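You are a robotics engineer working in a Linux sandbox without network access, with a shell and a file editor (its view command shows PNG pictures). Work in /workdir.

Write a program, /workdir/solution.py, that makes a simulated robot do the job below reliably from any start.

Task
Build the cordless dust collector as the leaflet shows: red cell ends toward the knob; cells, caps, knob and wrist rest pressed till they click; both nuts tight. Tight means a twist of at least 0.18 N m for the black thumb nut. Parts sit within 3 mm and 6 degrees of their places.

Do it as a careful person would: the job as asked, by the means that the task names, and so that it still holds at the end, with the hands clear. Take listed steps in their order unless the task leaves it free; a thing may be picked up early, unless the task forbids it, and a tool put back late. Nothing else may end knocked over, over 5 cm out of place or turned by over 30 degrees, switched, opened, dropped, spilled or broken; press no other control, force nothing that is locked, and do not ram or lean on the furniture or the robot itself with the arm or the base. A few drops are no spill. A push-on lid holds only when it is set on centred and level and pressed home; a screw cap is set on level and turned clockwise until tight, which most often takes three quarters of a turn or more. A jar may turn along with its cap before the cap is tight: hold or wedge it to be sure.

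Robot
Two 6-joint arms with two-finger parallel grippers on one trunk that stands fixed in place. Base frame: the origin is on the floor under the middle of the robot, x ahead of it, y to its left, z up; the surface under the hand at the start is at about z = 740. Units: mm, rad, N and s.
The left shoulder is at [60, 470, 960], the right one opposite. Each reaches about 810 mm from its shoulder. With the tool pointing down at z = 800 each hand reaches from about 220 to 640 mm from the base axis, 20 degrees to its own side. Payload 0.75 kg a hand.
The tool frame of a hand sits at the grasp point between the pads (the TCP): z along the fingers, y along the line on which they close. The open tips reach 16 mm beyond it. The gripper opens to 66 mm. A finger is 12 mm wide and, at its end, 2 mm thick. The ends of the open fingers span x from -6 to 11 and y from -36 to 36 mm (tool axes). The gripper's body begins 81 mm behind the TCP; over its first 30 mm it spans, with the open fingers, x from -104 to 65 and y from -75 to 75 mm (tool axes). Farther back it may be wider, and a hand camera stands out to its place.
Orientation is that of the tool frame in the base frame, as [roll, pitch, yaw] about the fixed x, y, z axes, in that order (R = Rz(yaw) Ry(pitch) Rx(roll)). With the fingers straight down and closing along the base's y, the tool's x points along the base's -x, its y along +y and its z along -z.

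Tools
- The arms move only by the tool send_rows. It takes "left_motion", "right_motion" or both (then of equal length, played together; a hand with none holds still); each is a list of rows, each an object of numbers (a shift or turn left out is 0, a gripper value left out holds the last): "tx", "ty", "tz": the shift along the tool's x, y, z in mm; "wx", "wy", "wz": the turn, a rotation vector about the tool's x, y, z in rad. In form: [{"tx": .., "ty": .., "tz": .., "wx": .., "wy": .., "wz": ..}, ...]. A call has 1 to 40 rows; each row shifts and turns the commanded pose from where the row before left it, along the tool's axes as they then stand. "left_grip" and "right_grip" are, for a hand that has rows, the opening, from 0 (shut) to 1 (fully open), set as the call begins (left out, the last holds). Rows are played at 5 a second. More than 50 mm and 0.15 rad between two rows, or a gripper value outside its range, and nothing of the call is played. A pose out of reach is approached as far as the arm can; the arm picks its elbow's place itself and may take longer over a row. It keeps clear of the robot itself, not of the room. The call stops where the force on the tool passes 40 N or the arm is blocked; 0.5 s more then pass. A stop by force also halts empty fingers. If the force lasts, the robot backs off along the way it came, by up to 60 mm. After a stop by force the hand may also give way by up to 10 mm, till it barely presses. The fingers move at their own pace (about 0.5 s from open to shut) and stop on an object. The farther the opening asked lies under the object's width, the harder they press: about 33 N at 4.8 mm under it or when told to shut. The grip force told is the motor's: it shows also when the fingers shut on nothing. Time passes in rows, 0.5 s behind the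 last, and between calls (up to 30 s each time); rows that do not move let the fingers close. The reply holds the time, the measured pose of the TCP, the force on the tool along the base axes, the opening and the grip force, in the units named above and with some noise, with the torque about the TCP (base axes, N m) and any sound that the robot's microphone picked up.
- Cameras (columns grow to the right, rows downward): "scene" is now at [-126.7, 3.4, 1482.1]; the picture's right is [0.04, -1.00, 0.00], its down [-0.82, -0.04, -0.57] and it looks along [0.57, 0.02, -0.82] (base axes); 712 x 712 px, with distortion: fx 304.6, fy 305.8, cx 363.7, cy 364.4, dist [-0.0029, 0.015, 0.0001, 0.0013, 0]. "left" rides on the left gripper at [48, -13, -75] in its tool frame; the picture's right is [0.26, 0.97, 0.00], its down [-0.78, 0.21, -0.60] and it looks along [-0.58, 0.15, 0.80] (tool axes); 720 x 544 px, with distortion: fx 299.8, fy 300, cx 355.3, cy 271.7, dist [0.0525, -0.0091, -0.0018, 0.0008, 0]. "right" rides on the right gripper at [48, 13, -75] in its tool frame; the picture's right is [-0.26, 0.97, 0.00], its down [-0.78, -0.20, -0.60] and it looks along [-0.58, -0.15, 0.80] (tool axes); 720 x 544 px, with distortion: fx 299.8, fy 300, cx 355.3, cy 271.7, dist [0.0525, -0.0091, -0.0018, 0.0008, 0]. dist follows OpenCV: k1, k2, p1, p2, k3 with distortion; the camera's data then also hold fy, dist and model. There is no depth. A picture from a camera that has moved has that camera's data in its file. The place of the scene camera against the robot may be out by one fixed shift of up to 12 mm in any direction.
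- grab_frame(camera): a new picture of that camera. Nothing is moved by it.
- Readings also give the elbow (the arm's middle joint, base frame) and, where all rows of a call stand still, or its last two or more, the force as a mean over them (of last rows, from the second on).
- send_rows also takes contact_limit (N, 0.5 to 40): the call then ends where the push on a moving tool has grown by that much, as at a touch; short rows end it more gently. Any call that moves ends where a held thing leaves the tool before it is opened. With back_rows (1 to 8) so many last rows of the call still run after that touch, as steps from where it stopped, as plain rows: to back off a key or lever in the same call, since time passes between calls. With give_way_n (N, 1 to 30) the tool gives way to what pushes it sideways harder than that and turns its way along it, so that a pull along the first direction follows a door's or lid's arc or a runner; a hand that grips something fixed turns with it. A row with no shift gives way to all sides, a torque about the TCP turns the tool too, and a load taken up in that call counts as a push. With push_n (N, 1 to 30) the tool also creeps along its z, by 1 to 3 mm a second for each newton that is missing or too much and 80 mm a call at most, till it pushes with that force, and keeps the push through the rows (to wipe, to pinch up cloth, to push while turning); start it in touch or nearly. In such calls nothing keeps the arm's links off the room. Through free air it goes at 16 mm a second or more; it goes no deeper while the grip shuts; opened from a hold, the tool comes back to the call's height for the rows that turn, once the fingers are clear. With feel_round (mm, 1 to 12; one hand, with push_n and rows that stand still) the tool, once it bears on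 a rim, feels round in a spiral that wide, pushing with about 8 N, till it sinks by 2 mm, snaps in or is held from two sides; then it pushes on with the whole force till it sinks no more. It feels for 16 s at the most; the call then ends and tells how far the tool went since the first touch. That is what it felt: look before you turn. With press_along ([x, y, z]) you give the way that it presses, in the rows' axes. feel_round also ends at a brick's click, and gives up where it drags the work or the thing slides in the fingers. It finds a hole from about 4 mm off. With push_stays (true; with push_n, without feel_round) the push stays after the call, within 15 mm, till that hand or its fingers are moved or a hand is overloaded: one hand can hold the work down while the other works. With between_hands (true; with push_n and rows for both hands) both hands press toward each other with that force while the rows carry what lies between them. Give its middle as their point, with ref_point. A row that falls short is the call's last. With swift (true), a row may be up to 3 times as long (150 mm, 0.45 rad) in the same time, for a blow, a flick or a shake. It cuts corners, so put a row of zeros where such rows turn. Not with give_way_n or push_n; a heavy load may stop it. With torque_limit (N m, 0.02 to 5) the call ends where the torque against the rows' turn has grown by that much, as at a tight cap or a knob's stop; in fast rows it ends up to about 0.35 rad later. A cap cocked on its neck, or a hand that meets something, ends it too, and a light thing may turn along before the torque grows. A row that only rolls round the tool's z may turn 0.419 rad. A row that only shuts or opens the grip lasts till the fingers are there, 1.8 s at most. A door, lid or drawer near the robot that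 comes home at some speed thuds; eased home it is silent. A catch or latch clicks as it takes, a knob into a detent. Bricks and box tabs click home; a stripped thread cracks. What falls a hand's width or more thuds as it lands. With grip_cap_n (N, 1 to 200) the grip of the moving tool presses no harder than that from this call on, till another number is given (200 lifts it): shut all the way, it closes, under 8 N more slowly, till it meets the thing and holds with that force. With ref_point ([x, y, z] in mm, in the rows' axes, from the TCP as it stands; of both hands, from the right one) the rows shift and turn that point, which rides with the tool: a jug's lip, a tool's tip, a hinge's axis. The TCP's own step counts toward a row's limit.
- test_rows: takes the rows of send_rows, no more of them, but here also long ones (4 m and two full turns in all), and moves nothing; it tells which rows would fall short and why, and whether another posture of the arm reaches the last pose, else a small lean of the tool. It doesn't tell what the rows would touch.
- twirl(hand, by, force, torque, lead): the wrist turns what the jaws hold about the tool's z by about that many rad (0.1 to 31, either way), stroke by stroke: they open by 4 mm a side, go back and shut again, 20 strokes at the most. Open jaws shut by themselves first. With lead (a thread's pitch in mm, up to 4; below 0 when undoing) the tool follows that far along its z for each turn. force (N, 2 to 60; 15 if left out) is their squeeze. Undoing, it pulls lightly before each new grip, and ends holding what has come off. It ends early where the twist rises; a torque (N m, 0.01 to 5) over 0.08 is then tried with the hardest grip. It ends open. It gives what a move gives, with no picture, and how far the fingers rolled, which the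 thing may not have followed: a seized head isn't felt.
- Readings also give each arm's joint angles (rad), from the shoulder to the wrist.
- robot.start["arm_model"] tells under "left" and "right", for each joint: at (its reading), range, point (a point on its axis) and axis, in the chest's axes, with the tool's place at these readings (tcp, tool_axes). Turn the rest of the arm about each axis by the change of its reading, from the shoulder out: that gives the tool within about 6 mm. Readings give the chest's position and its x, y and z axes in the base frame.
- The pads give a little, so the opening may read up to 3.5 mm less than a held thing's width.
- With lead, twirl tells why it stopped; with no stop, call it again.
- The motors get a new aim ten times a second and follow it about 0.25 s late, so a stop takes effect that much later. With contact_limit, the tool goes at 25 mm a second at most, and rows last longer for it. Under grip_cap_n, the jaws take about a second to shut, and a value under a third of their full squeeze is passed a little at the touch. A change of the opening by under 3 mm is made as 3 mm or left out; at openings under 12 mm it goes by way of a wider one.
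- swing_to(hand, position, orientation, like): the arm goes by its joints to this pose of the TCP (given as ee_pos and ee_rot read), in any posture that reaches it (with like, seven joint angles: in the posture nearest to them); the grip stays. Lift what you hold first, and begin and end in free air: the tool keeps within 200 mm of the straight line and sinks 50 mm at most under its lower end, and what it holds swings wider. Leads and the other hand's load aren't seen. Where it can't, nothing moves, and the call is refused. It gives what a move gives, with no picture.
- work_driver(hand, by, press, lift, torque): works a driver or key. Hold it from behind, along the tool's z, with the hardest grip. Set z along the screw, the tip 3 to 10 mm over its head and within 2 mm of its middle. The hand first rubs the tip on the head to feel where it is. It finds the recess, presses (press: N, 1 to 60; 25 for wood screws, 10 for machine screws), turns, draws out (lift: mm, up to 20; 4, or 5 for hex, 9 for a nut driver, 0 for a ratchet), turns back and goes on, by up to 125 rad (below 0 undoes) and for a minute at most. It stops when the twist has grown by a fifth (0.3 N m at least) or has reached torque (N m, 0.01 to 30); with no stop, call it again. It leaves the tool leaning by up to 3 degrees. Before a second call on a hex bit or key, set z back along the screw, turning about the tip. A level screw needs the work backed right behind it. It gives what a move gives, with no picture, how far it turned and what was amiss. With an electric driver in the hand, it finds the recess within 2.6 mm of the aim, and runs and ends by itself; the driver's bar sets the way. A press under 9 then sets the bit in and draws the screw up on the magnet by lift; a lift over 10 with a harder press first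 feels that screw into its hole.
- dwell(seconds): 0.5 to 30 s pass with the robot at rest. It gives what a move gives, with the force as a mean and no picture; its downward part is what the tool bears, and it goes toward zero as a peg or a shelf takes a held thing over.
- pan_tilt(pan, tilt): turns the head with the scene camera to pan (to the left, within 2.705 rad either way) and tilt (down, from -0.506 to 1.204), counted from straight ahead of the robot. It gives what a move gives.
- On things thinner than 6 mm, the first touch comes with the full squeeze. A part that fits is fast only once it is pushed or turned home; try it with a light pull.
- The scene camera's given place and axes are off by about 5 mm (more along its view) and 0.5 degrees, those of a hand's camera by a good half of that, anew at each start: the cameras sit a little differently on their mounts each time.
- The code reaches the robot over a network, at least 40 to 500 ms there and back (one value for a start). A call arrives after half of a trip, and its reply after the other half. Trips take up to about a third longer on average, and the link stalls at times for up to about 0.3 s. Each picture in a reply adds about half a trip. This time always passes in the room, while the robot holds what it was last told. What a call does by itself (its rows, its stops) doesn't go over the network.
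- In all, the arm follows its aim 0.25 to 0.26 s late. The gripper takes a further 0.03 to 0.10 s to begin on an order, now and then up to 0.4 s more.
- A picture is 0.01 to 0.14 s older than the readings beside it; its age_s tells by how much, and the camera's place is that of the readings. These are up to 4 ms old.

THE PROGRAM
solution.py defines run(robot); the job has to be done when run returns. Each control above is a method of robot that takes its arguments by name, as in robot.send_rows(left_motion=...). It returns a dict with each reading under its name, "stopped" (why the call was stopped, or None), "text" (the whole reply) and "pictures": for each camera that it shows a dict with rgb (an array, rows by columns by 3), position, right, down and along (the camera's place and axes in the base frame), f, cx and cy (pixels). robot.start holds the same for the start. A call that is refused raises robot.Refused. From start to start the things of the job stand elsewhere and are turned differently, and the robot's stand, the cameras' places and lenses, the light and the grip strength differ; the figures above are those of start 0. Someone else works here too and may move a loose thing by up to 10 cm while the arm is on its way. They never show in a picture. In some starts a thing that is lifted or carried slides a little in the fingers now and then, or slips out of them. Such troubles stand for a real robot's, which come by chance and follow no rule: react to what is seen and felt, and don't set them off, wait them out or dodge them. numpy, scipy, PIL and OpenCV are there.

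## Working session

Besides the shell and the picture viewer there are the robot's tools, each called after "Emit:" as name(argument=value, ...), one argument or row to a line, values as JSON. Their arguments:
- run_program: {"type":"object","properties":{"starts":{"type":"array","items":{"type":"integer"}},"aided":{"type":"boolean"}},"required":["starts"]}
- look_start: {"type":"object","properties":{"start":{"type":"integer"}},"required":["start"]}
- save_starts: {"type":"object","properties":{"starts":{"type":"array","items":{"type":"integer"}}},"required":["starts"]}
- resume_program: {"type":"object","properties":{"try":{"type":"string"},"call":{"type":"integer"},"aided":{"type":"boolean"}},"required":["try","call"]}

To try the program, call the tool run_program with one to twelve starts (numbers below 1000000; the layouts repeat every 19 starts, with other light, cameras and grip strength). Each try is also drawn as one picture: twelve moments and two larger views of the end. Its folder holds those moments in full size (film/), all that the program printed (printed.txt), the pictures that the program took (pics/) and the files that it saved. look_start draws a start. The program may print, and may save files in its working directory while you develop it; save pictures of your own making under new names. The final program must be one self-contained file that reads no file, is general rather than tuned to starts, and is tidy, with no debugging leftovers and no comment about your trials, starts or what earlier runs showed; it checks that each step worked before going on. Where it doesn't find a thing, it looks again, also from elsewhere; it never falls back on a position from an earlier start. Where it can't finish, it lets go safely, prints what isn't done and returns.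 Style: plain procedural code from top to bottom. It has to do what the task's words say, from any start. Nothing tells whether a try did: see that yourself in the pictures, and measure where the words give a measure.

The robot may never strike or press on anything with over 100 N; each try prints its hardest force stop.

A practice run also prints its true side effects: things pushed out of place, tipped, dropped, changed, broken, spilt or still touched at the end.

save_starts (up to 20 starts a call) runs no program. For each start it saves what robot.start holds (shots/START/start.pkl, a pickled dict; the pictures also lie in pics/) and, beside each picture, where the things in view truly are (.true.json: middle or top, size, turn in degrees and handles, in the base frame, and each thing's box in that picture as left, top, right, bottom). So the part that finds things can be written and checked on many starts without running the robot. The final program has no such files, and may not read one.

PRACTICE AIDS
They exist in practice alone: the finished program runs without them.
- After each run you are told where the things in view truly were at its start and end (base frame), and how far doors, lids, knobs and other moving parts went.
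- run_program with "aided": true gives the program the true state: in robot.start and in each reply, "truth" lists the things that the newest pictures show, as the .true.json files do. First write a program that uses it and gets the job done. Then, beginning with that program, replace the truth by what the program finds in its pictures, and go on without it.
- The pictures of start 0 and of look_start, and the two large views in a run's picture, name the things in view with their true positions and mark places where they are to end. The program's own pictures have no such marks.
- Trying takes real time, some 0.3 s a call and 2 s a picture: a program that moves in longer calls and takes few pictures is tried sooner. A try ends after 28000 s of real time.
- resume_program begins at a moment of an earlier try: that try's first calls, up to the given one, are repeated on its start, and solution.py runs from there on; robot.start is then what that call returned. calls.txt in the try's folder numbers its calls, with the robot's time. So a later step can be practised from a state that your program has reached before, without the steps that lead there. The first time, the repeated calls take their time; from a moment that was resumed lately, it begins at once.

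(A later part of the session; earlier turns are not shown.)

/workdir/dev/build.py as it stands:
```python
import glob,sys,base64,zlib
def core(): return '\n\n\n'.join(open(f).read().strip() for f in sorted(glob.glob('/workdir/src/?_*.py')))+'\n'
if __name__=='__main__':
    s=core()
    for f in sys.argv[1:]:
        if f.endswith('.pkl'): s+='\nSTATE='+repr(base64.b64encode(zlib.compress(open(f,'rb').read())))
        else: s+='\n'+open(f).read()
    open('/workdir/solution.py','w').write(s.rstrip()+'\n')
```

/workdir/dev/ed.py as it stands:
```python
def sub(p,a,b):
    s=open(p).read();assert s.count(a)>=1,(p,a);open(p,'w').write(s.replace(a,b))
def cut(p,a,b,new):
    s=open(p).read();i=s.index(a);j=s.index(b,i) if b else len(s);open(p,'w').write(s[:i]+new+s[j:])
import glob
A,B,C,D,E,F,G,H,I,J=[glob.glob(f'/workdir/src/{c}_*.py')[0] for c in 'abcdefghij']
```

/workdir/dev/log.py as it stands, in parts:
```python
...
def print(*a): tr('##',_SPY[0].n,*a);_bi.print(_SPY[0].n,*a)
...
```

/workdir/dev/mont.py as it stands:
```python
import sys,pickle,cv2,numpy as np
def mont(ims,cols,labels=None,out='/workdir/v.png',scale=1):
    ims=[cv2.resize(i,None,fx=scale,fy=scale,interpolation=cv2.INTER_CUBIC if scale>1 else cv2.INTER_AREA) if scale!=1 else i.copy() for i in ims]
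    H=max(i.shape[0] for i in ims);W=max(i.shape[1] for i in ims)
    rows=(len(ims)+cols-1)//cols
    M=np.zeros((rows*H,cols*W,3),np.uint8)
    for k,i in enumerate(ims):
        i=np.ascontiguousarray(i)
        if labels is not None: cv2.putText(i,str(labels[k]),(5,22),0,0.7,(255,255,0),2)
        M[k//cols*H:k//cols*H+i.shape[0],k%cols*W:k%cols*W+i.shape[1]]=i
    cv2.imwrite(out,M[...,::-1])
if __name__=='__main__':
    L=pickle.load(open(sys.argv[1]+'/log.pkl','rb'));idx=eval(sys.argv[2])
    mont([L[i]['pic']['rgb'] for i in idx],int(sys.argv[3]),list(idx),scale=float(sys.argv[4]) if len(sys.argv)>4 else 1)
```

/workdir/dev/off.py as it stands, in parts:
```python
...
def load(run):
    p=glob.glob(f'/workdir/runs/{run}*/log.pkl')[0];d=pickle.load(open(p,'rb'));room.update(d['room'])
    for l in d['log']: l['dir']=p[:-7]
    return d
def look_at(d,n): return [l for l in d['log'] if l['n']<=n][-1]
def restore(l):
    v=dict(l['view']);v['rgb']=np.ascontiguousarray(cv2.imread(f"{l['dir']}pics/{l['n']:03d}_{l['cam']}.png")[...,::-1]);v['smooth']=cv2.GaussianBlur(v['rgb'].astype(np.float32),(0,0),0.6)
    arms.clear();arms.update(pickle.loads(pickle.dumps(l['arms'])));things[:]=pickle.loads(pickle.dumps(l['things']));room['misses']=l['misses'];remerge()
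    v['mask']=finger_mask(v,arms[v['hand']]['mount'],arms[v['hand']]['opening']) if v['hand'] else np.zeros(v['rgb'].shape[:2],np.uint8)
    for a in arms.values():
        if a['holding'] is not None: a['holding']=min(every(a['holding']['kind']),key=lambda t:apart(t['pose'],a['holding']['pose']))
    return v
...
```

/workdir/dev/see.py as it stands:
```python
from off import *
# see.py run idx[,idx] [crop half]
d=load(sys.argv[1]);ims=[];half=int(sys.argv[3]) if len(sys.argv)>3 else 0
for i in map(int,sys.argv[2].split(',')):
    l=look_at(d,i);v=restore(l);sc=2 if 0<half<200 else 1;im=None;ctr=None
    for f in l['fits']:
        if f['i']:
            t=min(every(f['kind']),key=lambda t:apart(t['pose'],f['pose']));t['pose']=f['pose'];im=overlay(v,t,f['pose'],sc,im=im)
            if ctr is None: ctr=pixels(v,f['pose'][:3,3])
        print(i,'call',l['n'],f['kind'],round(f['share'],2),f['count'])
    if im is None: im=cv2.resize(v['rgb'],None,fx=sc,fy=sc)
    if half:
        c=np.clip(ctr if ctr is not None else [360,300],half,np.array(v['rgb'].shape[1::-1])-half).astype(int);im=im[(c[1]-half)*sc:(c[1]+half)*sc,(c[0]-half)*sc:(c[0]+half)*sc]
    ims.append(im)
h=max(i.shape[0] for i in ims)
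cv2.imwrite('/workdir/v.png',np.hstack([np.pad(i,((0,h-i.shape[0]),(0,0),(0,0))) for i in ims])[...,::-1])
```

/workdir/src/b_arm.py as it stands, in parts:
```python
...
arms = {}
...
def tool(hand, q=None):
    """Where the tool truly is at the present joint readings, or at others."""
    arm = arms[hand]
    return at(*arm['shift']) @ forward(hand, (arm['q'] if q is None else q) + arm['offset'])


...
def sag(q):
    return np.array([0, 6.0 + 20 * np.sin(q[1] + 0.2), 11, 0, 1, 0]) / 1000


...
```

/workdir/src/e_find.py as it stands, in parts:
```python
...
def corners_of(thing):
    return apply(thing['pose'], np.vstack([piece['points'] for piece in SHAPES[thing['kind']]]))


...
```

Emit:
run_program(
  starts=[39,42,45,49],
)

```text
start 39: the program ran to its end; ended at 1526 s after 819 calls; force stops 0; side effects: none; picture: runs/034_start39/film.png
truly, at the start (base frame, mm): collector base middle [473.0, 14.0, 793.0], turned -6.0 degrees; fan rotor middle [599.0, -219.0, 753.0], turned -91.0 degrees; fan rotor middle [598.0, -307.0, 753.0], turned -91.0 degrees; fan rotor middle [597.0, -395.0, 753.0], turned -91.0 degrees; fan housing middle [588.0, 303.0, 780.0], turned -87.0 degrees; pleated filter middle [476.0, 298.0, 764.0], turned -87.0 degrees; collector grille middle [368.0, 293.0, 760.0], turned -87.0 degrees; rotor cap middle [524.0, -198.0, 751.0], turned -91.0 degrees; rotor cap middle [524.0, -242.0, 751.0], turned -91.0 degrees; rotor cap middle [523.0, -285.0, 751.0], turned -91.0 degrees; battery cell middle [452.0, -218.0, 757.0], turned -91.0 degrees; battery cell middle [451.0, -306.0, 757.0], turned -91.0 degrees; battery cell middle [450.0, -394.0, 757.0], turned -91.0 degrees; black thumb nut middle [501.0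, -421.0, 751.0], turned -60.0 degrees; black thumb nut middle [534.0, -361.0, 751.0], turned -133.0 degrees; wrist rest middle [363.0, -305.0, 767.0], turned -91.0 degrees
truly, at the end (base frame, mm): collector base middle [420.0, 57.0, 793.0], turned -2.0 degrees; fan housing middle [403.0, 99.0, 796.0], turned -2.0 degrees; pleated filter middle [403.0, 99.0, 818.0], turned -3.0 degrees; collector grille middle [403.0, 98.0, 840.0], turned -2.0 degrees; black thumb nut middle [291.0, 103.0, 842.0], turned -108.0 degrees; black thumb nut middle [516.0, 94.0, 842.0], turned -88.0 degrees; wrist rest middle [399.0, 4.0, 783.0], turned 178.0 degrees
816 The dust collector is built.

start 42: the program ran to its end; ended at 1571 s after 944 calls; force stops 0; side effects: none; picture: runs/034_start42/film.png
truly, at the start (base frame, mm): collector base middle [464.0, -9.0, 793.0], turned -169.0 degrees; fan rotor middle [616.0, -185.0, 749.0], turned 61.0 degrees; fan rotor middle [696.0, -333.0, 749.0], turned -77.0 degrees; fan rotor middle [597.0, -447.0, 753.0], turned -90.0 degrees; fan housing middle [592.0, 260.0, 780.0], turned -90.0 degrees; pleated filter middle [480.0, 260.0, 764.0], turned -90.0 degrees; collector grille middle [372.0, 260.0, 760.0], turned -90.0 degrees; rotor cap middle [522.0, -252.0, 751.0], turned -90.0 degrees; rotor cap middle [522.0, -295.0, 751.0], turned -90.0 degrees; rotor cap middle [522.0, -338.0, 751.0], turned -90.0 degrees; battery cell middle [450.0, -272.0, 757.0], turned -90.0 degrees; battery cell middle [450.0, -360.0, 757.0], turned -90.0 degrees; battery cell middle [450.0, -448.0, 757.0], turned -90.0 degrees; black thumb nut middle [522.0, -382.0, 751.0], turned -90.0 degrees; black thumb nut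 middle [491.0, -518.0, 747.0], turned 147.0 degrees; wrist rest middle [362.0, -360.0, 767.0], turned -90.0 degrees
truly, at the end (base frame, mm): collector base middle [410.0, -5.0, 793.0], turned 163.0 degrees; fan housing middle [416.0, -49.0, 796.0], turned 163.0 degrees; pleated filter middle [415.0, -49.0, 818.0], turned 163.0 degrees; collector grille middle [416.0, -49.0, 840.0], turned 163.0 degrees; black thumb nut middle [524.0, -81.0, 842.0], turned -85.0 degrees; black thumb nut middle [308.0, -16.0, 842.0], turned -104.0 degrees; wrist rest middle [443.0, 41.0, 783.0], turned 163.0 degrees; speed knob middle [305.0, 83.0, 771.0], turned -5.0 degrees; blue collector part tray middle [480.0, -360.0, 749.0], turned -90.0 degrees
351 Trying again: the fingers did not get down beside the base.
363 Trying again: the fingers did not get down beside the base.
373 Trying again: the fingers did not get down beside the base.
941 The dust collector is built.

start 45: the program ran to its end; ended at 585 s after 341 calls; force stops 0; side effects: none; picture: runs/034_start45/film.png
truly, at the start (base frame, mm): collector base middle [450.0, -49.0, 793.0], turned -89.0 degrees; fan rotor middle [613.0, -266.0, 753.0], turned -92.0 degrees; fan rotor middle [611.0, -354.0, 753.0], turned -92.0 degrees; fan rotor middle [608.0, -442.0, 753.0], turned -92.0 degrees; fan housing middle [603.0, 264.0, 780.0], turned -89.0 degrees; pleated filter middle [491.0, 262.0, 764.0], turned -89.0 degrees; collector grille middle [383.0, 260.0, 760.0], turned -89.0 degrees; rotor cap middle [539.0, -245.0, 751.0], turned -92.0 degrees; rotor cap middle [538.0, -288.0, 751.0], turned -92.0 degrees; rotor cap middle [536.0, -331.0, 751.0], turned -92.0 degrees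; battery cell middle [467.0, -263.0, 757.0], turned -92.0 degrees; battery cell middle [464.0, -351.0, 757.0], turned -92.0 degrees; battery cell middle [434.0, -517.0, 749.0], turned 178.0 degrees; black thumb nut middle [535.0, -375.0, 751.0], turned -92.0 degrees; black thumb nut middle [510.0, -425.0, 751.0], turned -69.0 degrees; wrist rest middle [376.0, -349.0, 767.0], turned -92.0 degrees
truly, at the end (base frame, mm): collector base middle [389.0, -52.0, 793.0], turned -85.0 degrees; fan rotor middle [433.0, -98.0, 781.0], turned -39.0 degrees; fan rotor middle [428.0, -30.0, 781.0], turned -51.0 degrees; fan rotor middle [422.0, 38.0, 781.0], turned -37.0 degrees; fan housing middle [603.0, 264.0, 780.0], turned -89.0 degrees; pleated filter middle [491.0, 262.0, 764.0], turned -89.0 degrees; collector grille middle [383.0, 260.0, 760.0], turned -89.0 degrees; rotor cap middle [434.0, -98.0, 798.0], turned -69.0 degrees; rotor cap middle [428.0, -31.0, 798.0], turned -56.0 degrees; rotor cap middle [422.0, 37.0, 798.0], turned -88.0 degrees; battery cell middle [463.0, -256.0, 757.0], turned -91.0 degrees; battery cell middle [341.0, -112.0, 773.0], turned -85.0 degrees; battery cell middle [334.0, -39.0, 774.0], turned -85.0 degrees; black thumb nut middle [533.0, -374.0, 751.0], turned -91.0 degrees; black thumb nut middle [508.0, -425.0, 751.0], turned -68.0 degrees; wrist rest middle [373.0, -349.0, 767.0], turned -91.0 degrees
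203 Trying again: the cell is not in the fingers as it should be.
263 Trying again: the cell is not where it was.
269 Trying again: the cell is not where it was.
289 Trying again: the fingers did not shut on the cell.
298 Trying again: the fingers did not shut on the cell.
307 Trying again: the fingers did not shut on the cell.
317 Trying again: the fingers did not shut on the cell.
328 Trying again: the fingers did not get down beside the cell.
338 Trying again: the fingers did not shut on the cell.
338 Gave up: the fingers did not shut on the cell. Not fitted: cell, knob, rest, housing, filter, grille, nut.

start 49: the program ran to its end; ended at 569 s after 365 calls; force stops 0; side effects: none; picture: runs/034_start49/film.png
truly, at the start (base frame, mm): collector base middle [485.0, 39.0, 793.0], turned 91.0 degrees; fan rotor middle [647.0, -171.0, 753.0], turned -90.0 degrees; fan rotor middle [647.0, -259.0, 753.0], turned -90.0 degrees; fan rotor middle [647.0, -347.0, 753.0], turned -90.0 degrees; fan housing middle [646.0, 375.0, 780.0], turned -85.0 degrees; pleated filter middle [541.0, 315.0, 763.0], turned 87.0 degrees; collector grille middle [426.0, 357.0, 760.0], turned -85.0 degrees; rotor cap middle [572.0, -152.0, 751.0], turned -90.0 degrees; rotor cap middle [572.0, -195.0, 751.0], turned -90.0 degrees; rotor cap middle [572.0, -238.0, 751.0], turned -90.0 degrees; battery cell middle [500.0, -172.0, 757.0], turned -90.0 degrees; battery cell middle [501.0, -260.0, 757.0], turned -90.0 degrees; battery cell middle [512.0, -357.0, 753.0], turned -35.0 degrees; black thumb nut middle [572.0, -281.0, 751.0], turned -90.0 degrees; black thumb nut middle [609.0, -419.0, 747.0], turned 37.0 degrees; wrist rest middle [412.0, -260.0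, 767.0], turned -90.0 degrees
truly, at the end (base frame, mm): collector base middle [510.0, 171.0, 793.0], turned 101.0 degrees; fan rotor middle [474.0, 147.0, 781.0], turned -39.0 degrees; fan rotor middle [486.0, 80.0, 781.0], turned -19.0 degrees; fan rotor middle [461.0, 213.0, 781.0], turned -35.0 degrees; fan housing middle [655.0, 473.0, 780.0], turned -86.0 degrees; pleated filter middle [567.0, 433.0, 762.0], turned 96.0 degrees; collector grille middle [436.0, 458.0, 760.0], turned -86.0 degrees; rotor cap middle [487.0, 79.0, 798.0], turned -92.0 degrees; rotor cap middle [461.0, 213.0, 798.0], turned -44.0 degrees; rotor cap middle [474.0, 146.0, 798.0], turned -65.0 degrees; battery cell middle [581.0, 91.0, 773.0], turned 101.0 degrees; battery cell middle [566.0, 164.0, 773.0], turned 101.0 degrees; battery cell middle [552.0, 236.0, 773.0], turned 101.0 degrees; black thumb nut middle [575.0, -284.0, 751.0], turned -90.0 degrees; black thumb nut middle [609.0, -419.0, 747.0], turned 37.0 degrees; wrist rest middle [415.0, -265.0, 767.0], turned -90.0 degrees
353 Trying again: the base is not where it was.
365 Trying again: the rest cannot be brought to its place.
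365 Trying again: the rest cannot be brought to its place.
365 Trying again: the rest cannot be brought to its place.
365 Trying again: the rest cannot be brought to its place.
365 Trying again: the rest cannot be brought to its place.
365 Trying again: the rest cannot be brought to its place.
365 Trying again: the rest cannot be brought to its place.
365 Gave up: the rest cannot be brought to its place. Not fitted: rest, housing, filter, grille, nut.
```

```bash
cd /workdir; tail -42 runs/034_start49/trace.txt | cut -c1-260; echo ======; sed -n '/PLAN cell/,$p' runs/034_start45/trace.txt | cut -c1-220 | head -70
```

```text
  at [0.2 0.9 1.6 -2.1 -0.2 0.3]
  off_seat 268 cell 2.2 0.99/72 [0.3 -0.1 1.6 -0.3 1.1 0.1] clicked
CP 268 install cell
PLAN cell cost 0.5 right lean 8 [505.9 -175.7] ->  [-92.0 -54.0] call 268 t 413.3
 grasp 275 [-0.5 -1.7 0.3 -0.5 0.2 0.0] 16.6
  push 5 287 [0.5 0.1 7.2] -> [0.0 -0.2 5.3] F [5.1 5.1 8.6]
  TEXT 289 heard: snap
  push 10 289 [0.3 0.3 4.4] -> [-0.2 -0.1 0.5] F [6.4 7.3 12.9]
  off_seat 293 cell 1.0 0.91/60 [1.0 -0.2 -0.5 0.1 -0.8 0.3] clicked
CP 293 install cell
PLAN knob cost 7.4 right lean 8 [577.1 -369.7] -> stop [126.0 -54.0] call 293 t 446.2
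 grasp 301 [0.5 1.5 -0.8 0.4 -0.1 0.0] 22.6
PLAN knob cost 3.1 left lean 15 [439.8 -25.7] ->  [126.0 -54.0] call 313 t 474.7
 grasp 320 [0.8 1.3 1.3 0.3 0.3 0.6] 22.6
  held 0.19/6 [0.4 1.5 1.3 0.1 -0.0 0.0]
  push 5 331 [1.0 -0.5 9.1] -> [-0.4 0.2 6.5] F [2.3 -3.9 3.1]
  push 10 333 [-0.3 -0.3 0.9] -> [0.1 -0.3 0.7] F [3.9 -4.1 13.4]
  TEXT 334 heard: snap
  push 18 334 [0.1 -0.3 0.7] -> [-0.1 -0.1 -0.2] F [5.2 -4.7 19.0]
  off_seat 338 knob 0.1 1.00/39 [0.0 0.1 0.1 -0.1 0.2 -0.6] clicked
CP 338 install knob
PLAN rest cost 1.9 right lean 21 [421.0 -263.7] ->  [-18.0 -54.0] call 338 t 513.3
 grasp 348 [-0.2 -0.3 0.2 0.1 0.0 0.1] 55.4
  held 0.80/89 [0.6 -0.3 0.3 0.1 9.8 0.4]
## 353 Trying again: the base is not where it was.
TRACED [72.3 -102.0 -0.2 -0.0 0.0 6.6]
PLAN rest cost inf
## 365 Trying again: the rest cannot be brought to its place.
PLAN rest cost inf
## 365 Trying again: the rest cannot be brought to its place.
PLAN rest cost inf
## 365 Trying again: the rest cannot be brought to its place.
PLAN rest cost inf
## 365 Trying again: the rest cannot be brought to its place.
PLAN rest cost inf
## 365 Trying again: the rest cannot be brought to its place.
PLAN rest cost inf
## 365 Trying again: the rest cannot be brought to its place.
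PLAN rest cost inf
## 365 Trying again: the rest cannot be brought to its place.
## 365 Gave up: the rest cannot be brought to its place. Not fitted: rest, housing, filter, grille, nut.
cpu 18.166980469000002
======
PLAN cell cost 0.1 right lean 0 [470.0 -266.0] ->  [56.0 -54.0] call 190 t 304.6
 grasp 197 [-0.7 1.0 -0.2 0.1 0.2 0.0] 16.6
  TEXT 200 row 4 (right hand): the held thing left the tool
## 203 Trying again: the cell is not in the fingers as it should be.
PLAN cell cost 0.1 right lean 0 [468.0 -356.0] ->  [56.0 -54.0] call 206 t 331.9
 notice cell True 0.93/71 [-8.3 4.5 0.4]
 grasp 213 [1.0 0.1 -0.5 -0.0 -0.5 -0.1] 16.6
  push 5 225 [-0.4 -0.3 7.1] -> [-0.4 -0.6 6.4] F [-0.9 -0.7 7.6]
  TEXT 226 the right : [-0.2, 0.0, -5.7] | heard: snap | row 3 (right hand): sank
  at [0.0 -0.5 0.8 0.6 0.2 0.3]
  off_seat 232 cell 1.4 1.00/80 [-0.2 0.1 -0.2 0.1 2.2 0.4] clicked
CP 232 install cell
PLAN cell cost 0.5 right lean 0 [440.0 -520.0] ->  [-18.0 -54.0] call 232 t 365.5
 notice cell True 0.99/79 [-9.7 3.7 -1.1]
 grasp 238 [-1.0 -1.0 -1.2 -0.2 -0.0 -0.3] 16.6
  push 5 250 [0.6 0.7 7.3] -> [-0.1 0.4 5.7] F [0.1 -0.2 7.5]
  TEXT 251 the right : [-0.2, 0.0, -4.6] | heard: snap | row 3 (right hand): sank
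  at [-0.3 -0.5 1.5 0.7 -0.1 0.3]
  off_seat 258 cell 1.7 1.00/79 [-0.1 -0.1 0.4 0.1 2.2 0.3] clicked
CP 258 install cell
FOUND None cell[464.0 -316.0 756.0]
PLAN cell cost 0.3 right lean 0 [464.0 -316.0] ->  [-92.0 -54.0] call 261 t 416.1
 notice cell False 0.33/26 [0.0 0.0 0.0]
## 263 Trying again: the cell is not where it was.
FOUND None cell[448.0 -310.0 756.0]
PLAN cell cost 0.4 right lean 0 [448.0 -310.0] ->  [-92.0 -54.0] call 267 t 430.6
 notice cell False 0.14/11 [0.0 0.0 0.0]
## 269 Trying again: the cell is not where it was.
FOUND right cell[470.0 -222.0 756.0]
PLAN cell cost 0.3 right lean 0 [470.0 -222.0] ->  [-92.0 -54.0] call 283 t 471.2
 notice cell True 0.74/53 [-5.6 -21.4 0.3]
## 289 Trying again: the fingers did not shut on the cell.
PLAN cell cost 5.3 right lean 3 [464.4 -243.4] ->  [-92.0 -54.0] call 292 t 493.7
 notice cell True 0.74/57 [-0.1 0.2 0.5]
## 298 Trying again: the fingers did not shut on the cell.
PLAN cell cost 10.3 right lean 2 [464.2 -243.2] ->  [-92.0 -54.0] call 301 t 511.2
 notice cell True 0.74/57 [-0.1 -0.2 -0.2]
## 307 Trying again: the fingers did not shut on the cell.
PLAN cell cost 15.3 right lean 2 [464.2 -243.4] ->  [-92.0 -54.0] call 310 t 528.6
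 notice cell True 0.73/57 [0.3 0.0 -0.1]
## 317 Trying again: the fingers did not shut on the cell.
PLAN cell cost 20.3 right lean 2 [464.5 -243.4] ->  [-92.0 -54.0] call 320 t 547.5
 notice cell True 0.74/58 [0.6 0.6 0.1]
## 328 Trying again: the fingers did not get down beside the cell.
PLAN cell cost 25.3 right lean 2 [465.1 -242.8] ->  [-92.0 -54.0] call 331 t 566.7
## 338 Trying again: the fingers did not shut on the cell.
## 338 Gave up: the fingers did not shut on the cell. Not fitted: cell, knob, rest, housing, filter, grille, nut.
cpu 27.71074517
```

View /workdir/runs/034_start49/film.png

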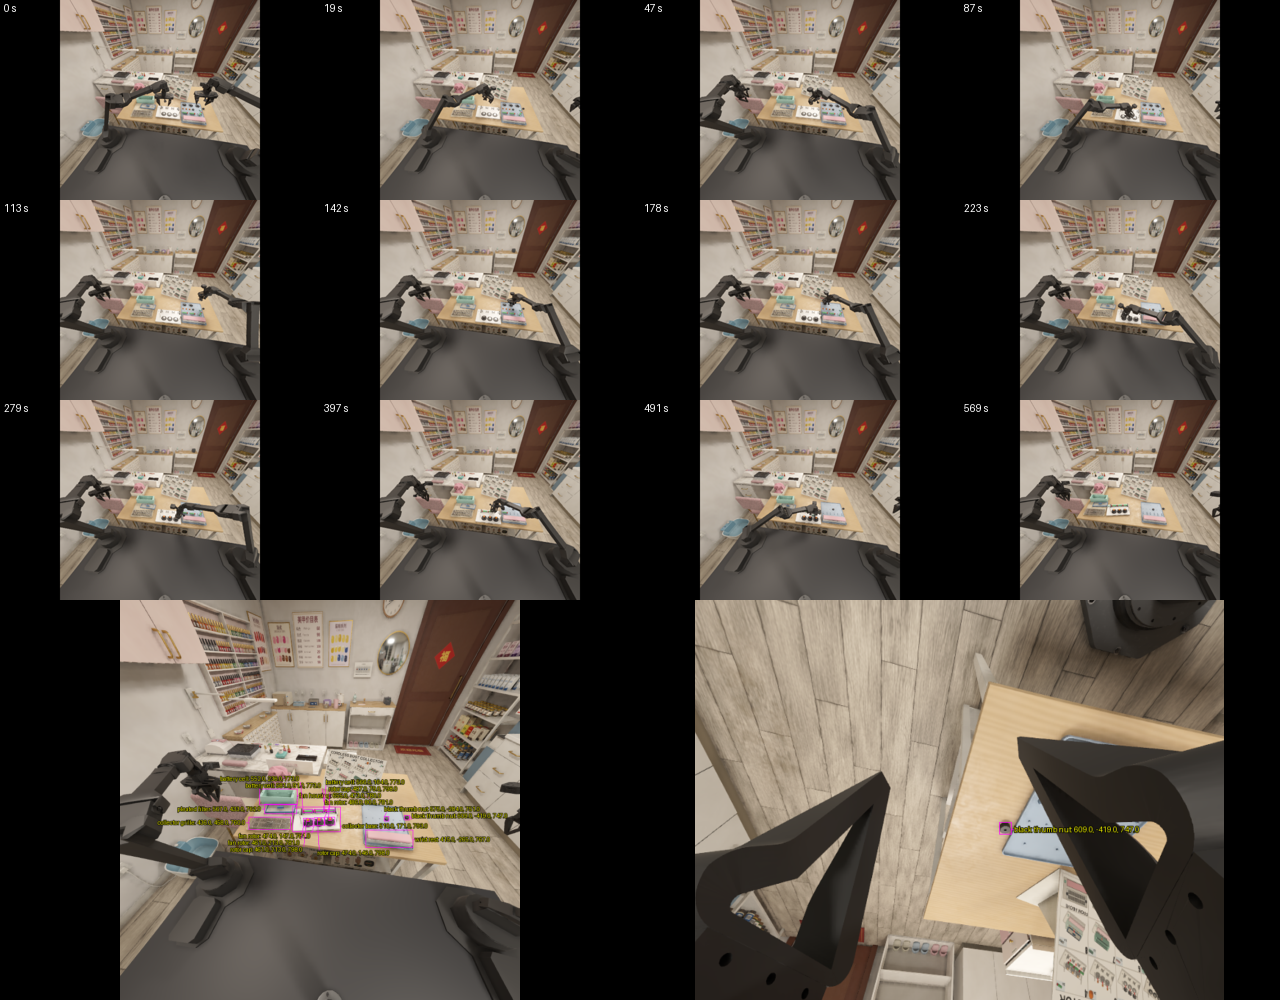

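```bash
cd /workdir; ls -l --time-style=full-iso runs/034_start*/trace.txt | cut -c30-; ls runs/034_start49/pics | tail -14 | grep png; python3 dev/see.py 034_start49 350,353; python3 - <<'E'
import pickle,numpy as np
np.set_printoptions(suppress=True,precision=2,linewidth=150)
d=pickle.load(open('/workdir/runs/034_start49/log.pkl','rb'))
for c in d['calls']:
    if 344<c['n']<358: r=c['reply'];print(c['n'],c['name'],r.get('right_ee_pos'),r.get('right_ee_rot'),r.get('right_wrist_force'),r.get('right_opening'),r.get('right_finger_force'),r.get('stopped'))
E
```

```text
8 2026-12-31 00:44:56.973185467 +0000 runs/034_start39/trace.txt
5 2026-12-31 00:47:33.765190314 +0000 runs/034_start42/trace.txt
8 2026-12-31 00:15:13.757130332 +0000 runs/034_start45/trace.txt
5 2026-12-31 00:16:14.853132221 +0000 runs/034_start49/trace.txt
367_left.png
369_left.png
380_left.png
386_right.png
393_right.png
396_right.png
409_scene.png
345 send_rows [416.1, -263.7, 810.1] [3.103, -0.382, -1.595] [-3.2, -3.2, 0.1] 65.5 0.1 None
346 send_rows [416.8, -262.1, 812.4] [3.11, -0.372, -1.597] [7.1, 5.1, -3.6] 65.5 0.0 None
347 send_rows [415.5, -262.1, 783.0] [3.107, -0.375, -1.594] [-0.9, -1.5, 2.5] 65.5 0.1 None
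348 send_rows [415.6, -262.7, 783.2] [3.107, -0.378, -1.593] [-2.6, -2.9, 0.0] 55.4 33.3 None
349 send_rows [414.4, -262.3, 807.0] [3.1, -0.377, -1.588] [-0.7, -0.2, -5.8] 55.4 33.2 None
350 grab_frame None None None None None None
351 send_rows [413.1, -263.2, 900.4] [3.093, -0.377, -1.576] [1.2, -0.5, -5.7] 55.4 33.2 None
352 send_rows [468.3, 6.5, 831.9] [-3.075, -0.358, 1.583] [-4.0, -1.1, 6.3] 55.6 33.0 None
353 grab_frame None None None None None None
354 send_rows [466.9, 1.2, 914.7] [-3.079, -0.342, 1.583] [0.4, 1.0, -5.1] 55.4 32.8 None
355 send_rows [416.1, -266.1, 809.3] [3.11, -0.206, -1.599] [1.2, 0.9, 2.3] 55.3 31.9 None
356 send_rows [415.5, -266.4, 788.9] [3.11, -0.206, -1.599] [0.8, 0.6, 2.1] 55.3 32.6 None
357 send_rows [414.4, -268.7, 788.5] [3.108, -0.215, -1.608] [-0.8, -0.3, 0.5] 55.3 33.0 None[ WARN:0@0.334] global loadsave.cpp:275 findDecoder imread_('/workdir/runs/034_start49/pics/350_right.png'): can't open/read file: check file path/integrity
Traceback (most recent call last):
  File "/workdir/dev/see.py", line 5, in <module>
    l=look_at(d,i);v=restore(l);sc=2 if 0<half<200 else 1;im=None;ctr=None
                     ~~~~~~~^^^
  File "/workdir/dev/off.py", line 24, in restore
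    v=dict(l['view']);v['rgb']=np.ascontiguousarray(cv2.imread(f"{l['dir']}pics/{l['n']:03d}_{l['cam']}.png")[...,::-1]);v['smooth']=cv2.GaussianBlur(v['rgb'].astype(np.float32),(0,0),0.6)
                                                    ~~~~~~~~~~~~~~~~~~~~~~~~~~~~~~~~~~~~~~~~~~~~~~~~~~~~~~~~~^^^^^^^^^^
TypeError: 'NoneType' object is not subscriptable
```

View /workdir/v.png

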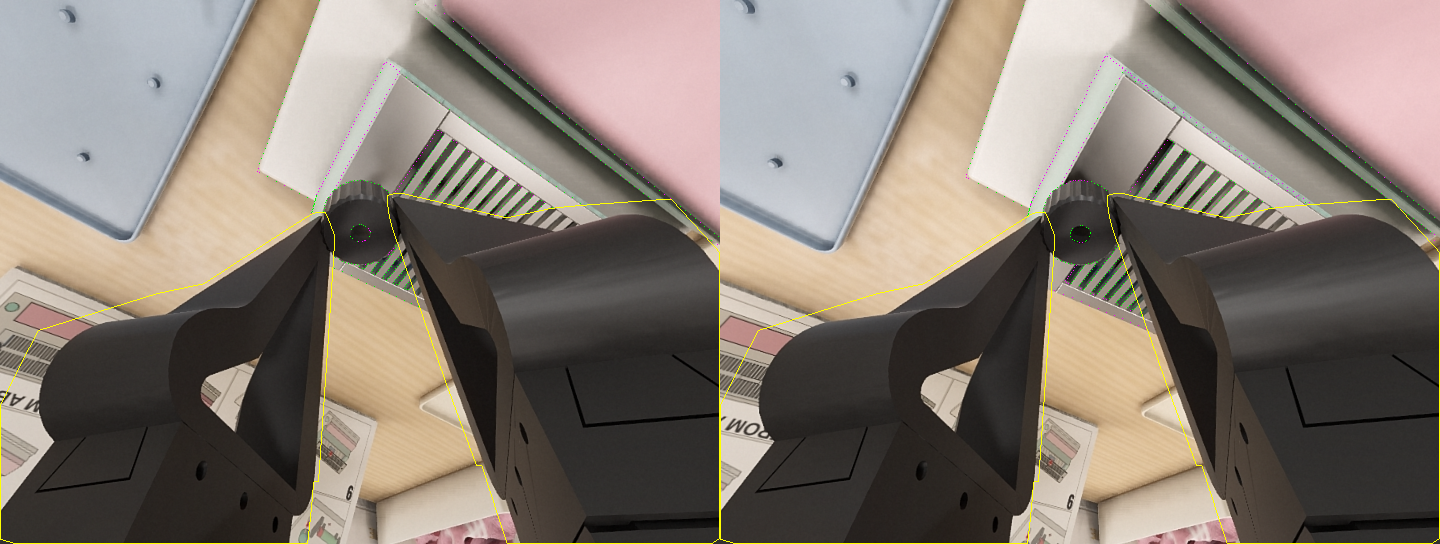

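```bash
cd /workdir; tail -14 runs/034_start49/calls.txt; grep -c grab runs/034_start49/calls.txt; ls runs/034_start49/pics/*.png | wc -l;  ls runs/034_start49/pics | grep png | head -20 | tr '\n' ' '; grep grab runs/034_start49/calls.txt | head -16 | tr '\n' ' '
```

```text
352 545.1 s send_rows
353 545.3 s grab_frame
354 547.5 s send_rows
355 554.2 s send_rows
356 555.5 s send_rows
357 556.4 s send_rows
358 557.7 s send_rows
359 559.0 s send_rows
360 560.2 s send_rows
361 561.4 s send_rows
362 562.6 s send_rows
363 563.9 s send_rows
364 568.2 s send_rows
365 568.4 s grab_frame
76
79
000_left.png 000_right.png 000_scene.png 007_scene.png 010_left.png 013_left.png 015_left.png 018_left.png 020_left.png 025_right.png 027_right.png 030_right.png 032_right.png 035_right.png 038_scene.png 041_left.png 052_left.png 057_right.png 064_right.png 068_right.png 5 12.7 s grab_frame 7 19.4 s grab_frame 9 24.4 s grab_frame 11 28.4 s grab_frame 13 33.0 s grab_frame 15 36.4 s grab_frame 18 46.8 s grab_frame 20 51.5 s grab_frame 22 54.9 s grab_frame 24 59.4 s grab_frame 26 62.7 s grab_frame 28 69.2 s grab_frame 30 80.1 s grab_frame 39 92.7 s grab_frame 43 104.8 s grab_frame 49 111.3 s grab_frame 
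```

```bash
cd /workdir; python3 - <<'E'
import sys;sys.path.insert(0,'dev')
from ed import *
sub('dev/off.py',"    for l in d['log']: l['dir']=p[:-7]\n","    fs=sorted(glob.glob(p[:-7]+'pics/*.png'),key=lambda f:int(f.split('/')[-1].split('_')[0]))[-len(d['log']):]\n    for l,f in zip(d['log'],fs): l['file']=f;assert l['cam'] in f.split('/')[-1]\n")
sub('dev/off.py','''f"{l['dir']}pics/{l['n']:03d}_{l['cam']}.png"''',"l['file']")
E
python3 dev/see.py 034_start49 350,353
```

```text
350 call 350 rest 0.71 78
353 call 353 rest 0.43 48
353 call 353 rest 0.8 89
353 call 353 base 0.04 8
353 call 353 base 0.03 5
```

View /workdir/v.png

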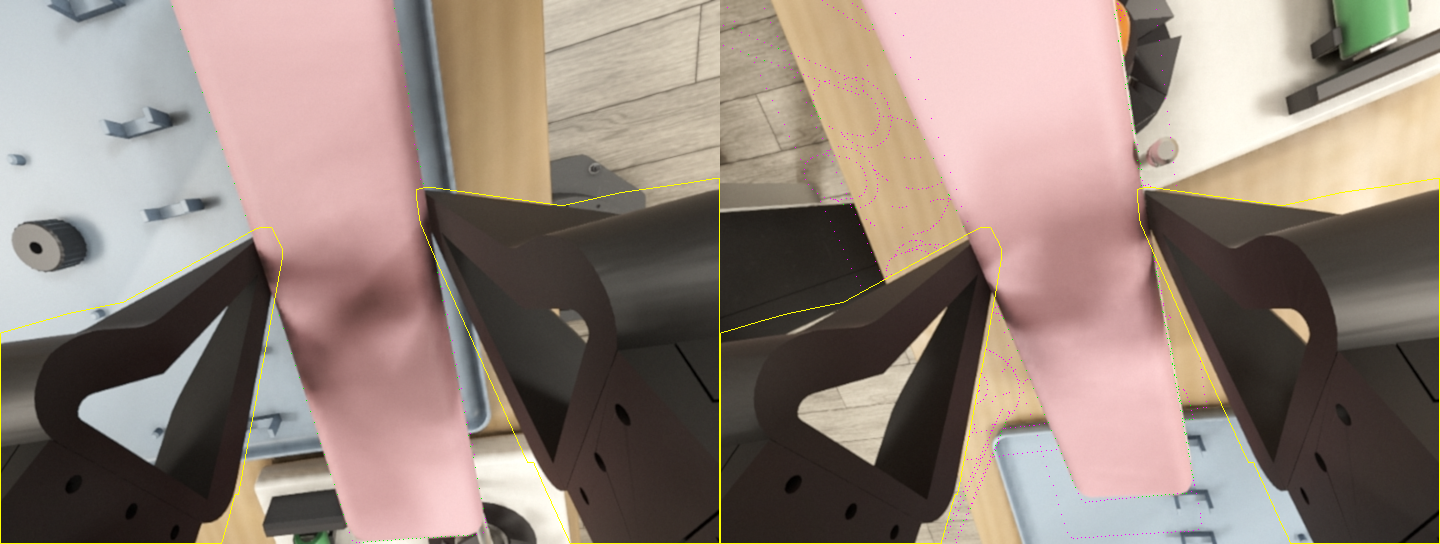

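```bash
cd /workdir; cat > dev/t36.py <<'E'
from off import *
d=load('034_start49');l=look_at(d,350);restore(l);a=arms['right'];hold=a['hold']
p=[p for p in d['plays'] if p['n']==352][0]
for q in p['aims'][::3]:
    t=tool('right',q+sag(q));c=corners_of(dict(kind='rest',pose=t@hold));print(t[:3,3].round(),c[c[:,2].argmin()].round(),q)
E
cd dev; python3 t36.py; cd ..; sed -n '/CP .* install rest/,$p' runs/034_start42/trace.txt | cut -c1-200 | grep -v "^  base\|^ grasp" | head -90
```

```text
[ 423. -244.  896.] [ 382. -368.  854.] [ 0.67  0.46  1.47 -0.24  1.45 -0.69]
[ 437. -210.  893.] [ 360. -308.  835.] [ 0.68  0.53  1.34 -0.17  1.45 -0.32]
[ 450. -176.  891.] [ 348. -234.  819.] [ 0.69  0.6   1.21 -0.11  1.45  0.06]
[ 460. -142.  889.] [ 349. -154.  809.] [ 0.7   0.67  1.08 -0.04  1.45  0.43]
[ 469. -110.  889.] [ 360. -129.  807.] [0.71 0.74 0.96 0.03 1.45 0.81]
[475. -79. 889.] [366. -50. 810.] [0.72 0.81 0.83 0.1  1.45 1.19]
[479. -49. 890.] [385.  24. 821.] [0.73 0.88 0.7  0.16 1.45 1.56]
[481. -21. 892.] [414.  86. 838.] [0.74 0.95 0.57 0.23 1.45 1.94]
[480.   5. 895.] [505. 134. 856.] [0.75 1.02 0.44 0.3  1.45 2.31]
[479.   1. 817.] [503. 130. 776.] [0.75 1.04 0.67 0.32 1.23 2.24]
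CP 330 install rest
DRAG? 935.2 2 (-30+110j) -17.9
 dragged [-25.5 102.2] -24.4
DRAG? 2.4 2 10j -1.6
## 351 Trying again: the fingers did not get down beside the base.
DRAG? 2.3 2 10j -1.6
## 363 Trying again: the fingers did not get down beside the base.
DRAG? 2.3 2 10j -1.6
## 373 Trying again: the fingers did not get down beside the base.
DRAG? 2.3 2 10j -1.6
 dragged [-0.3 -0.6] 0.2
DRAG? 2.5 2 10j -1.6
 dragged [1.1 9.8] -2.6
DRAG? -0.0 2 0j 0.0
CP 404 arrange ('housing', 'filter', 'grille', 'nut')
PLAN housing cost 1.5 left lean 21 [592.0 266.0] ->  [-18.0 40.0] call 404 t 588.8
 notice housing True 0.91/348 [0.6 -8.1 -0.2]
  push 5 424 [-0.7 0.5 83.3] -> [-0.3 2.0 82.7] F [-1.7 4.7 -0.4]
  sway 0.04 438 [0.4 -0.9 8.3] -> [-2.7 1.8 3.3 -0.3 1.3 0.2] F [-2.7 7.3 -0.4]
  sway 0.06 440 [-2.4 0.2 4.4] -> [-4.3 1.4 0.4 -0.1 1.4 0.2] F [-7.0 11.7 1.9]
  push 4 441 [-4.3 1.4 0.4] -> [-3.9 1.1 0.4] F [-2.7 5.6 3.6]
  off_seat 445 housing 0.6 0.68/209 [0.5 -0.4 0.2 0.1 -0.1 0.0] 
CP 445 install housing
PLAN filter cost 2.2 left lean 27 [478.0 258.0] ->  [-18.0 40.0] call 445 t 668.2
  push 5 463 [0.3 -1.0 25.4] -> [0.0 1.1 18.9] F [0.9 2.1 2.4]
  push 4 467 [1.4 -0.3 1.4] -> [1.4 -0.1 1.5] F [4.9 -6.4 8.7]
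  off_seat 471 filter 1.6 0.98/115 [-1.1 1.1 0.9 -0.1 0.1 0.0] 
CP 471 install filter
PLAN grille cost 2.2 left lean 27 [372.0 258.0] ->  [-18.0 40.0] call 471 t 703.4
  held 0.59/497 [-0.7 -0.5 0.4 -0.2 -0.0 0.3]
  push 5 489 [-0.7 -0.3 12.3] -> [-0.6 1.2 6.4] F [3.5 -2.0 3.8]
  push 4 492 [-0.1 -0.1 1.0] -> [-0.6 -0.1 0.7] F [1.9 -0.8 6.0]
  off_seat 496 grille 1.4 0.97/1044 [0.3 -0.4 1.1 0.2 0.0 -0.2] 
CP 496 install grille
PLAN nut cost 1.9 right lean 21 [516.6 -384.0] ->  [-130.5 40.0] call 496 t 738.8
  push 5 515 [-0.0 1.9 13.0] -> [-1.1 0.9 12.7] F [-10.7 -8.3 7.9]
  TEXT 516 the right : [-1.0, -1.2, -0.3]
  push 5 523 [0.7 1.3 12.5] -> [0.3 1.0 12.4] F [-3.0 -1.5 8.4]
  TEXT 524 the right : [-1.8, -4.2, -6.3] | row 3 (right hand): sank
  push 4 527 [-0.5 -1.4 6.7] -> [-0.3 -1.4 6.5] F [-2.8 -2.6 14.9]
STROKE right 27 1.61
  stroke 538 h 5.6 0.68/34 turned 1.54 tq 0.10 moved [-0.9 -6.4 -1.6] base [431.7 12.6 173.8] 24.4
  stroke 548 h 4.7 0.67/30 turned 1.56 tq 0.12 moved [1.1 -2.9 -1.2] base [430.8 11.2 173.0] 24.2
  stroke 558 h 4.9 0.62/32 turned 1.58 tq 0.13 moved [1.3 -6.5 -1.3] base [430.3 10.7 172.8] 24.2
  stroke 569 h 4.4 0.60/26 turned 1.56 tq 0.15 moved [3.9 -6.4 -1.6] base [428.9 10.8 171.6] 24.2
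  stroke 579 h 4.0 0.57/27 turned 1.56 tq 0.13 moved [1.5 -7.8 -1.3] base [428.3 8.2 171.3] 24.2
  stroke 590 h 3.4 0.59/27 turned 1.56 tq 0.19 moved [1.5 -2.6 -1.3] base [427.7 6.2 170.5] 24.2
  stroke 601 h 3.3 0.69/31 turned 1.56 tq 0.15 moved [0.4 -2.2 -1.1] base [426.7 4.4 170.4] 24.2
  stroke 612 h 3.4 0.66/31 turned 1.56 tq 0.12 moved [0.6 -1.0 -1.2] base [425.4 3.9 169.9] 24.2
  stroke 622 h 3.3 0.77/36 turned 1.56 tq 0.19 moved [0.8 -2.3 -1.3] base [425.1 3.0 169.5] 24.2
  stroke 632 h 2.9 0.73/32 turned 1.57 tq 0.10 moved [0.4 -4.3 -1.1] base [424.6 3.1 169.4] 24.2
  stroke 643 h 2.8 0.64/29 turned 1.56 tq 0.13 moved [0.6 -1.1 -1.4] base [423.5 2.8 168.7] 24.2
  stroke 654 h 2.4 0.62/29 turned 1.56 tq 0.17 moved [0.4 -2.6 -1.3] base [423.0 2.7 168.8] 24.2
  stroke 664 h 2.0 0.69/31 turned 1.56 tq 0.14 moved [0.9 -3.3 -1.3] base [423.1 2.0 168.5] 24.2
  stroke 676 h 1.6 0.57/28 turned 1.56 tq 0.17 moved [1.3 -1.8 -1.1] base [422.7 1.5 168.3] 24.2
  stroke 687 h 1.6 0.67/30 turned 1.56 tq 0.13 moved [0.6 -4.2 -1.3] base [422.0 1.5 168.1] 24.2
  stroke 697 h 1.5 0.59/30 turned 1.57 tq 0.13 moved [1.5 -2.9 -1.3] base [422.3 0.5 167.9] 24.2
  stroke 707 h 1.1 0.67/31 turned 1.57 tq 0.11 moved [2.0 -3.7 -1.3] base [421.8 -0.4 167.7] 24.2
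  stroke 719 h 0.9 0.57/26 turned 1.56 tq 0.20 moved [1.4 -3.7 -0.8] base [421.4 -0.5 167.5] 24.2
  stroke 729 h 1.1 0.75/38 turned 1.56 tq 0.22 moved [1.1 -2.0 -1.2] base [420.3 -0.3 166.9] 24.2
  stroke 739 h 0.9 0.66/33 turned 1.56 tq 0.16 moved [1.7 -4.0 -1.2] base [419.2 -0.5 166.7] 24.2
  stroke 749 h 0.8 0.75/38 turned 1.57 tq 0.14 moved [0.7 -4.0 -1.1] base [417.8 -1.5 166.2] 24.2
  stroke 760 h 0.4 0.71/36 turned 1.56 tq 0.15 moved [-0.8 -1.9 -1.2] base [416.8 -2.3 165.8] 24.2
  stroke 770 h 0.3 0.61/31 turned 1.57 tq 0.17 moved [0.7 -3.1 -0.8] base [416.3 -2.1 165.3] 24.2
  stroke 780 h 0.2 0.64/32 turned 1.57 tq 0.29 moved [1.5 -3.5 -1.2] base [415.8 -2.7 164.6] 24.2
  TEXT 790 row 5 (right hand): the torque grew by the amount asked
  stroke 790 h -0.0 0.85/41 turned 0.33 tq -0.43 moved [-1.1 -3.3 -0.0] base [414.4 -4.5 164.3] 24.2
  TEXT 801 row 8 (right hand): the torque grew by the amount asked
  stroke 801 h 0.3 0.65/34 turned 0.59 tq -0.22 moved [-1.6 -2.5 -0.5] base [413.6 -5.2 163.3] 24.2
CP 805 install nut
PLAN nut cost 0.1 right lean 0 [485.8 -519.5] ->  [94.5 40.0] call 805 t 1241.8
  push 5 823 [0.1 -0.7 10.8] -> [-0.1 -1.6 7.7] F [2.1 3.7 3.5]
  push 4 826 [0.7 -1.5 5.2] -> [0.7 -1.5 5.2] F [2.6 2.8 15.2]
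STROKE left 0 5.670000000000001
  stroke 838 h 4.7 0.79/44 turned 5.59 tq 0.10 moved [0.6 0.1 -1.2] base [410.8 -9.3 163.9] 24.4
  stroke 850 h 4.0 0.85/46 turned 5.60 tq 0.14 moved [-0.2 -0.2 -1.0] base [410.4 -8.8 163.9] 24.2
  stroke 865 h 3.3 0.80/44 turned 5.59 tq 0.15 moved [0.1 0.6 -0.6] base [410.0 -9.0 163.6] 24.7
  stroke 878 h 2.5 0.74/39 turned 5.60 tq 0.17 moved [-0.4 1.5 -0.8] base [409.7 -8.7 163.7] 24.7
  stroke 891 h 1.5 0.70/38 turned 5.59 tq 0.15 moved [-0.2 -0.2 -1.2] base [409.4 -8.0 163.4] 24.2
  stroke 903 h 0.6 0.78/43 turned 5.59 tq 0.11 moved [-1.9 2.2 -1.1] base [409.4 -8.1 163.3] 24.7
  stroke 915 h -0.0 0.79/42 turned 5.59 tq 0.32 moved [-0.5 -0.1 -1.0] base [408.6 -6.4 162.7] 24.2
  TEXT 926 row 3 (left hand): the torque grew by the amount asked
  stroke 926 h -0.2 0.86/49 turned 0.16 tq -0.30 moved [-0.0 -0.1 -0.0] base [408.7 -6.8 162.7] 24.7
  TEXT 937 row 3 (left hand): the torque grew by the amount asked
  stroke 937 h -0.7 0.80/44 turned 0.07 tq -0.42 moved [-0.1 -0.2 -0.1] base [408.6 -6.7 162.7] 24.2
CP 941 install nut
## 941 The dust collector is built.
cpu 30.081880466
```

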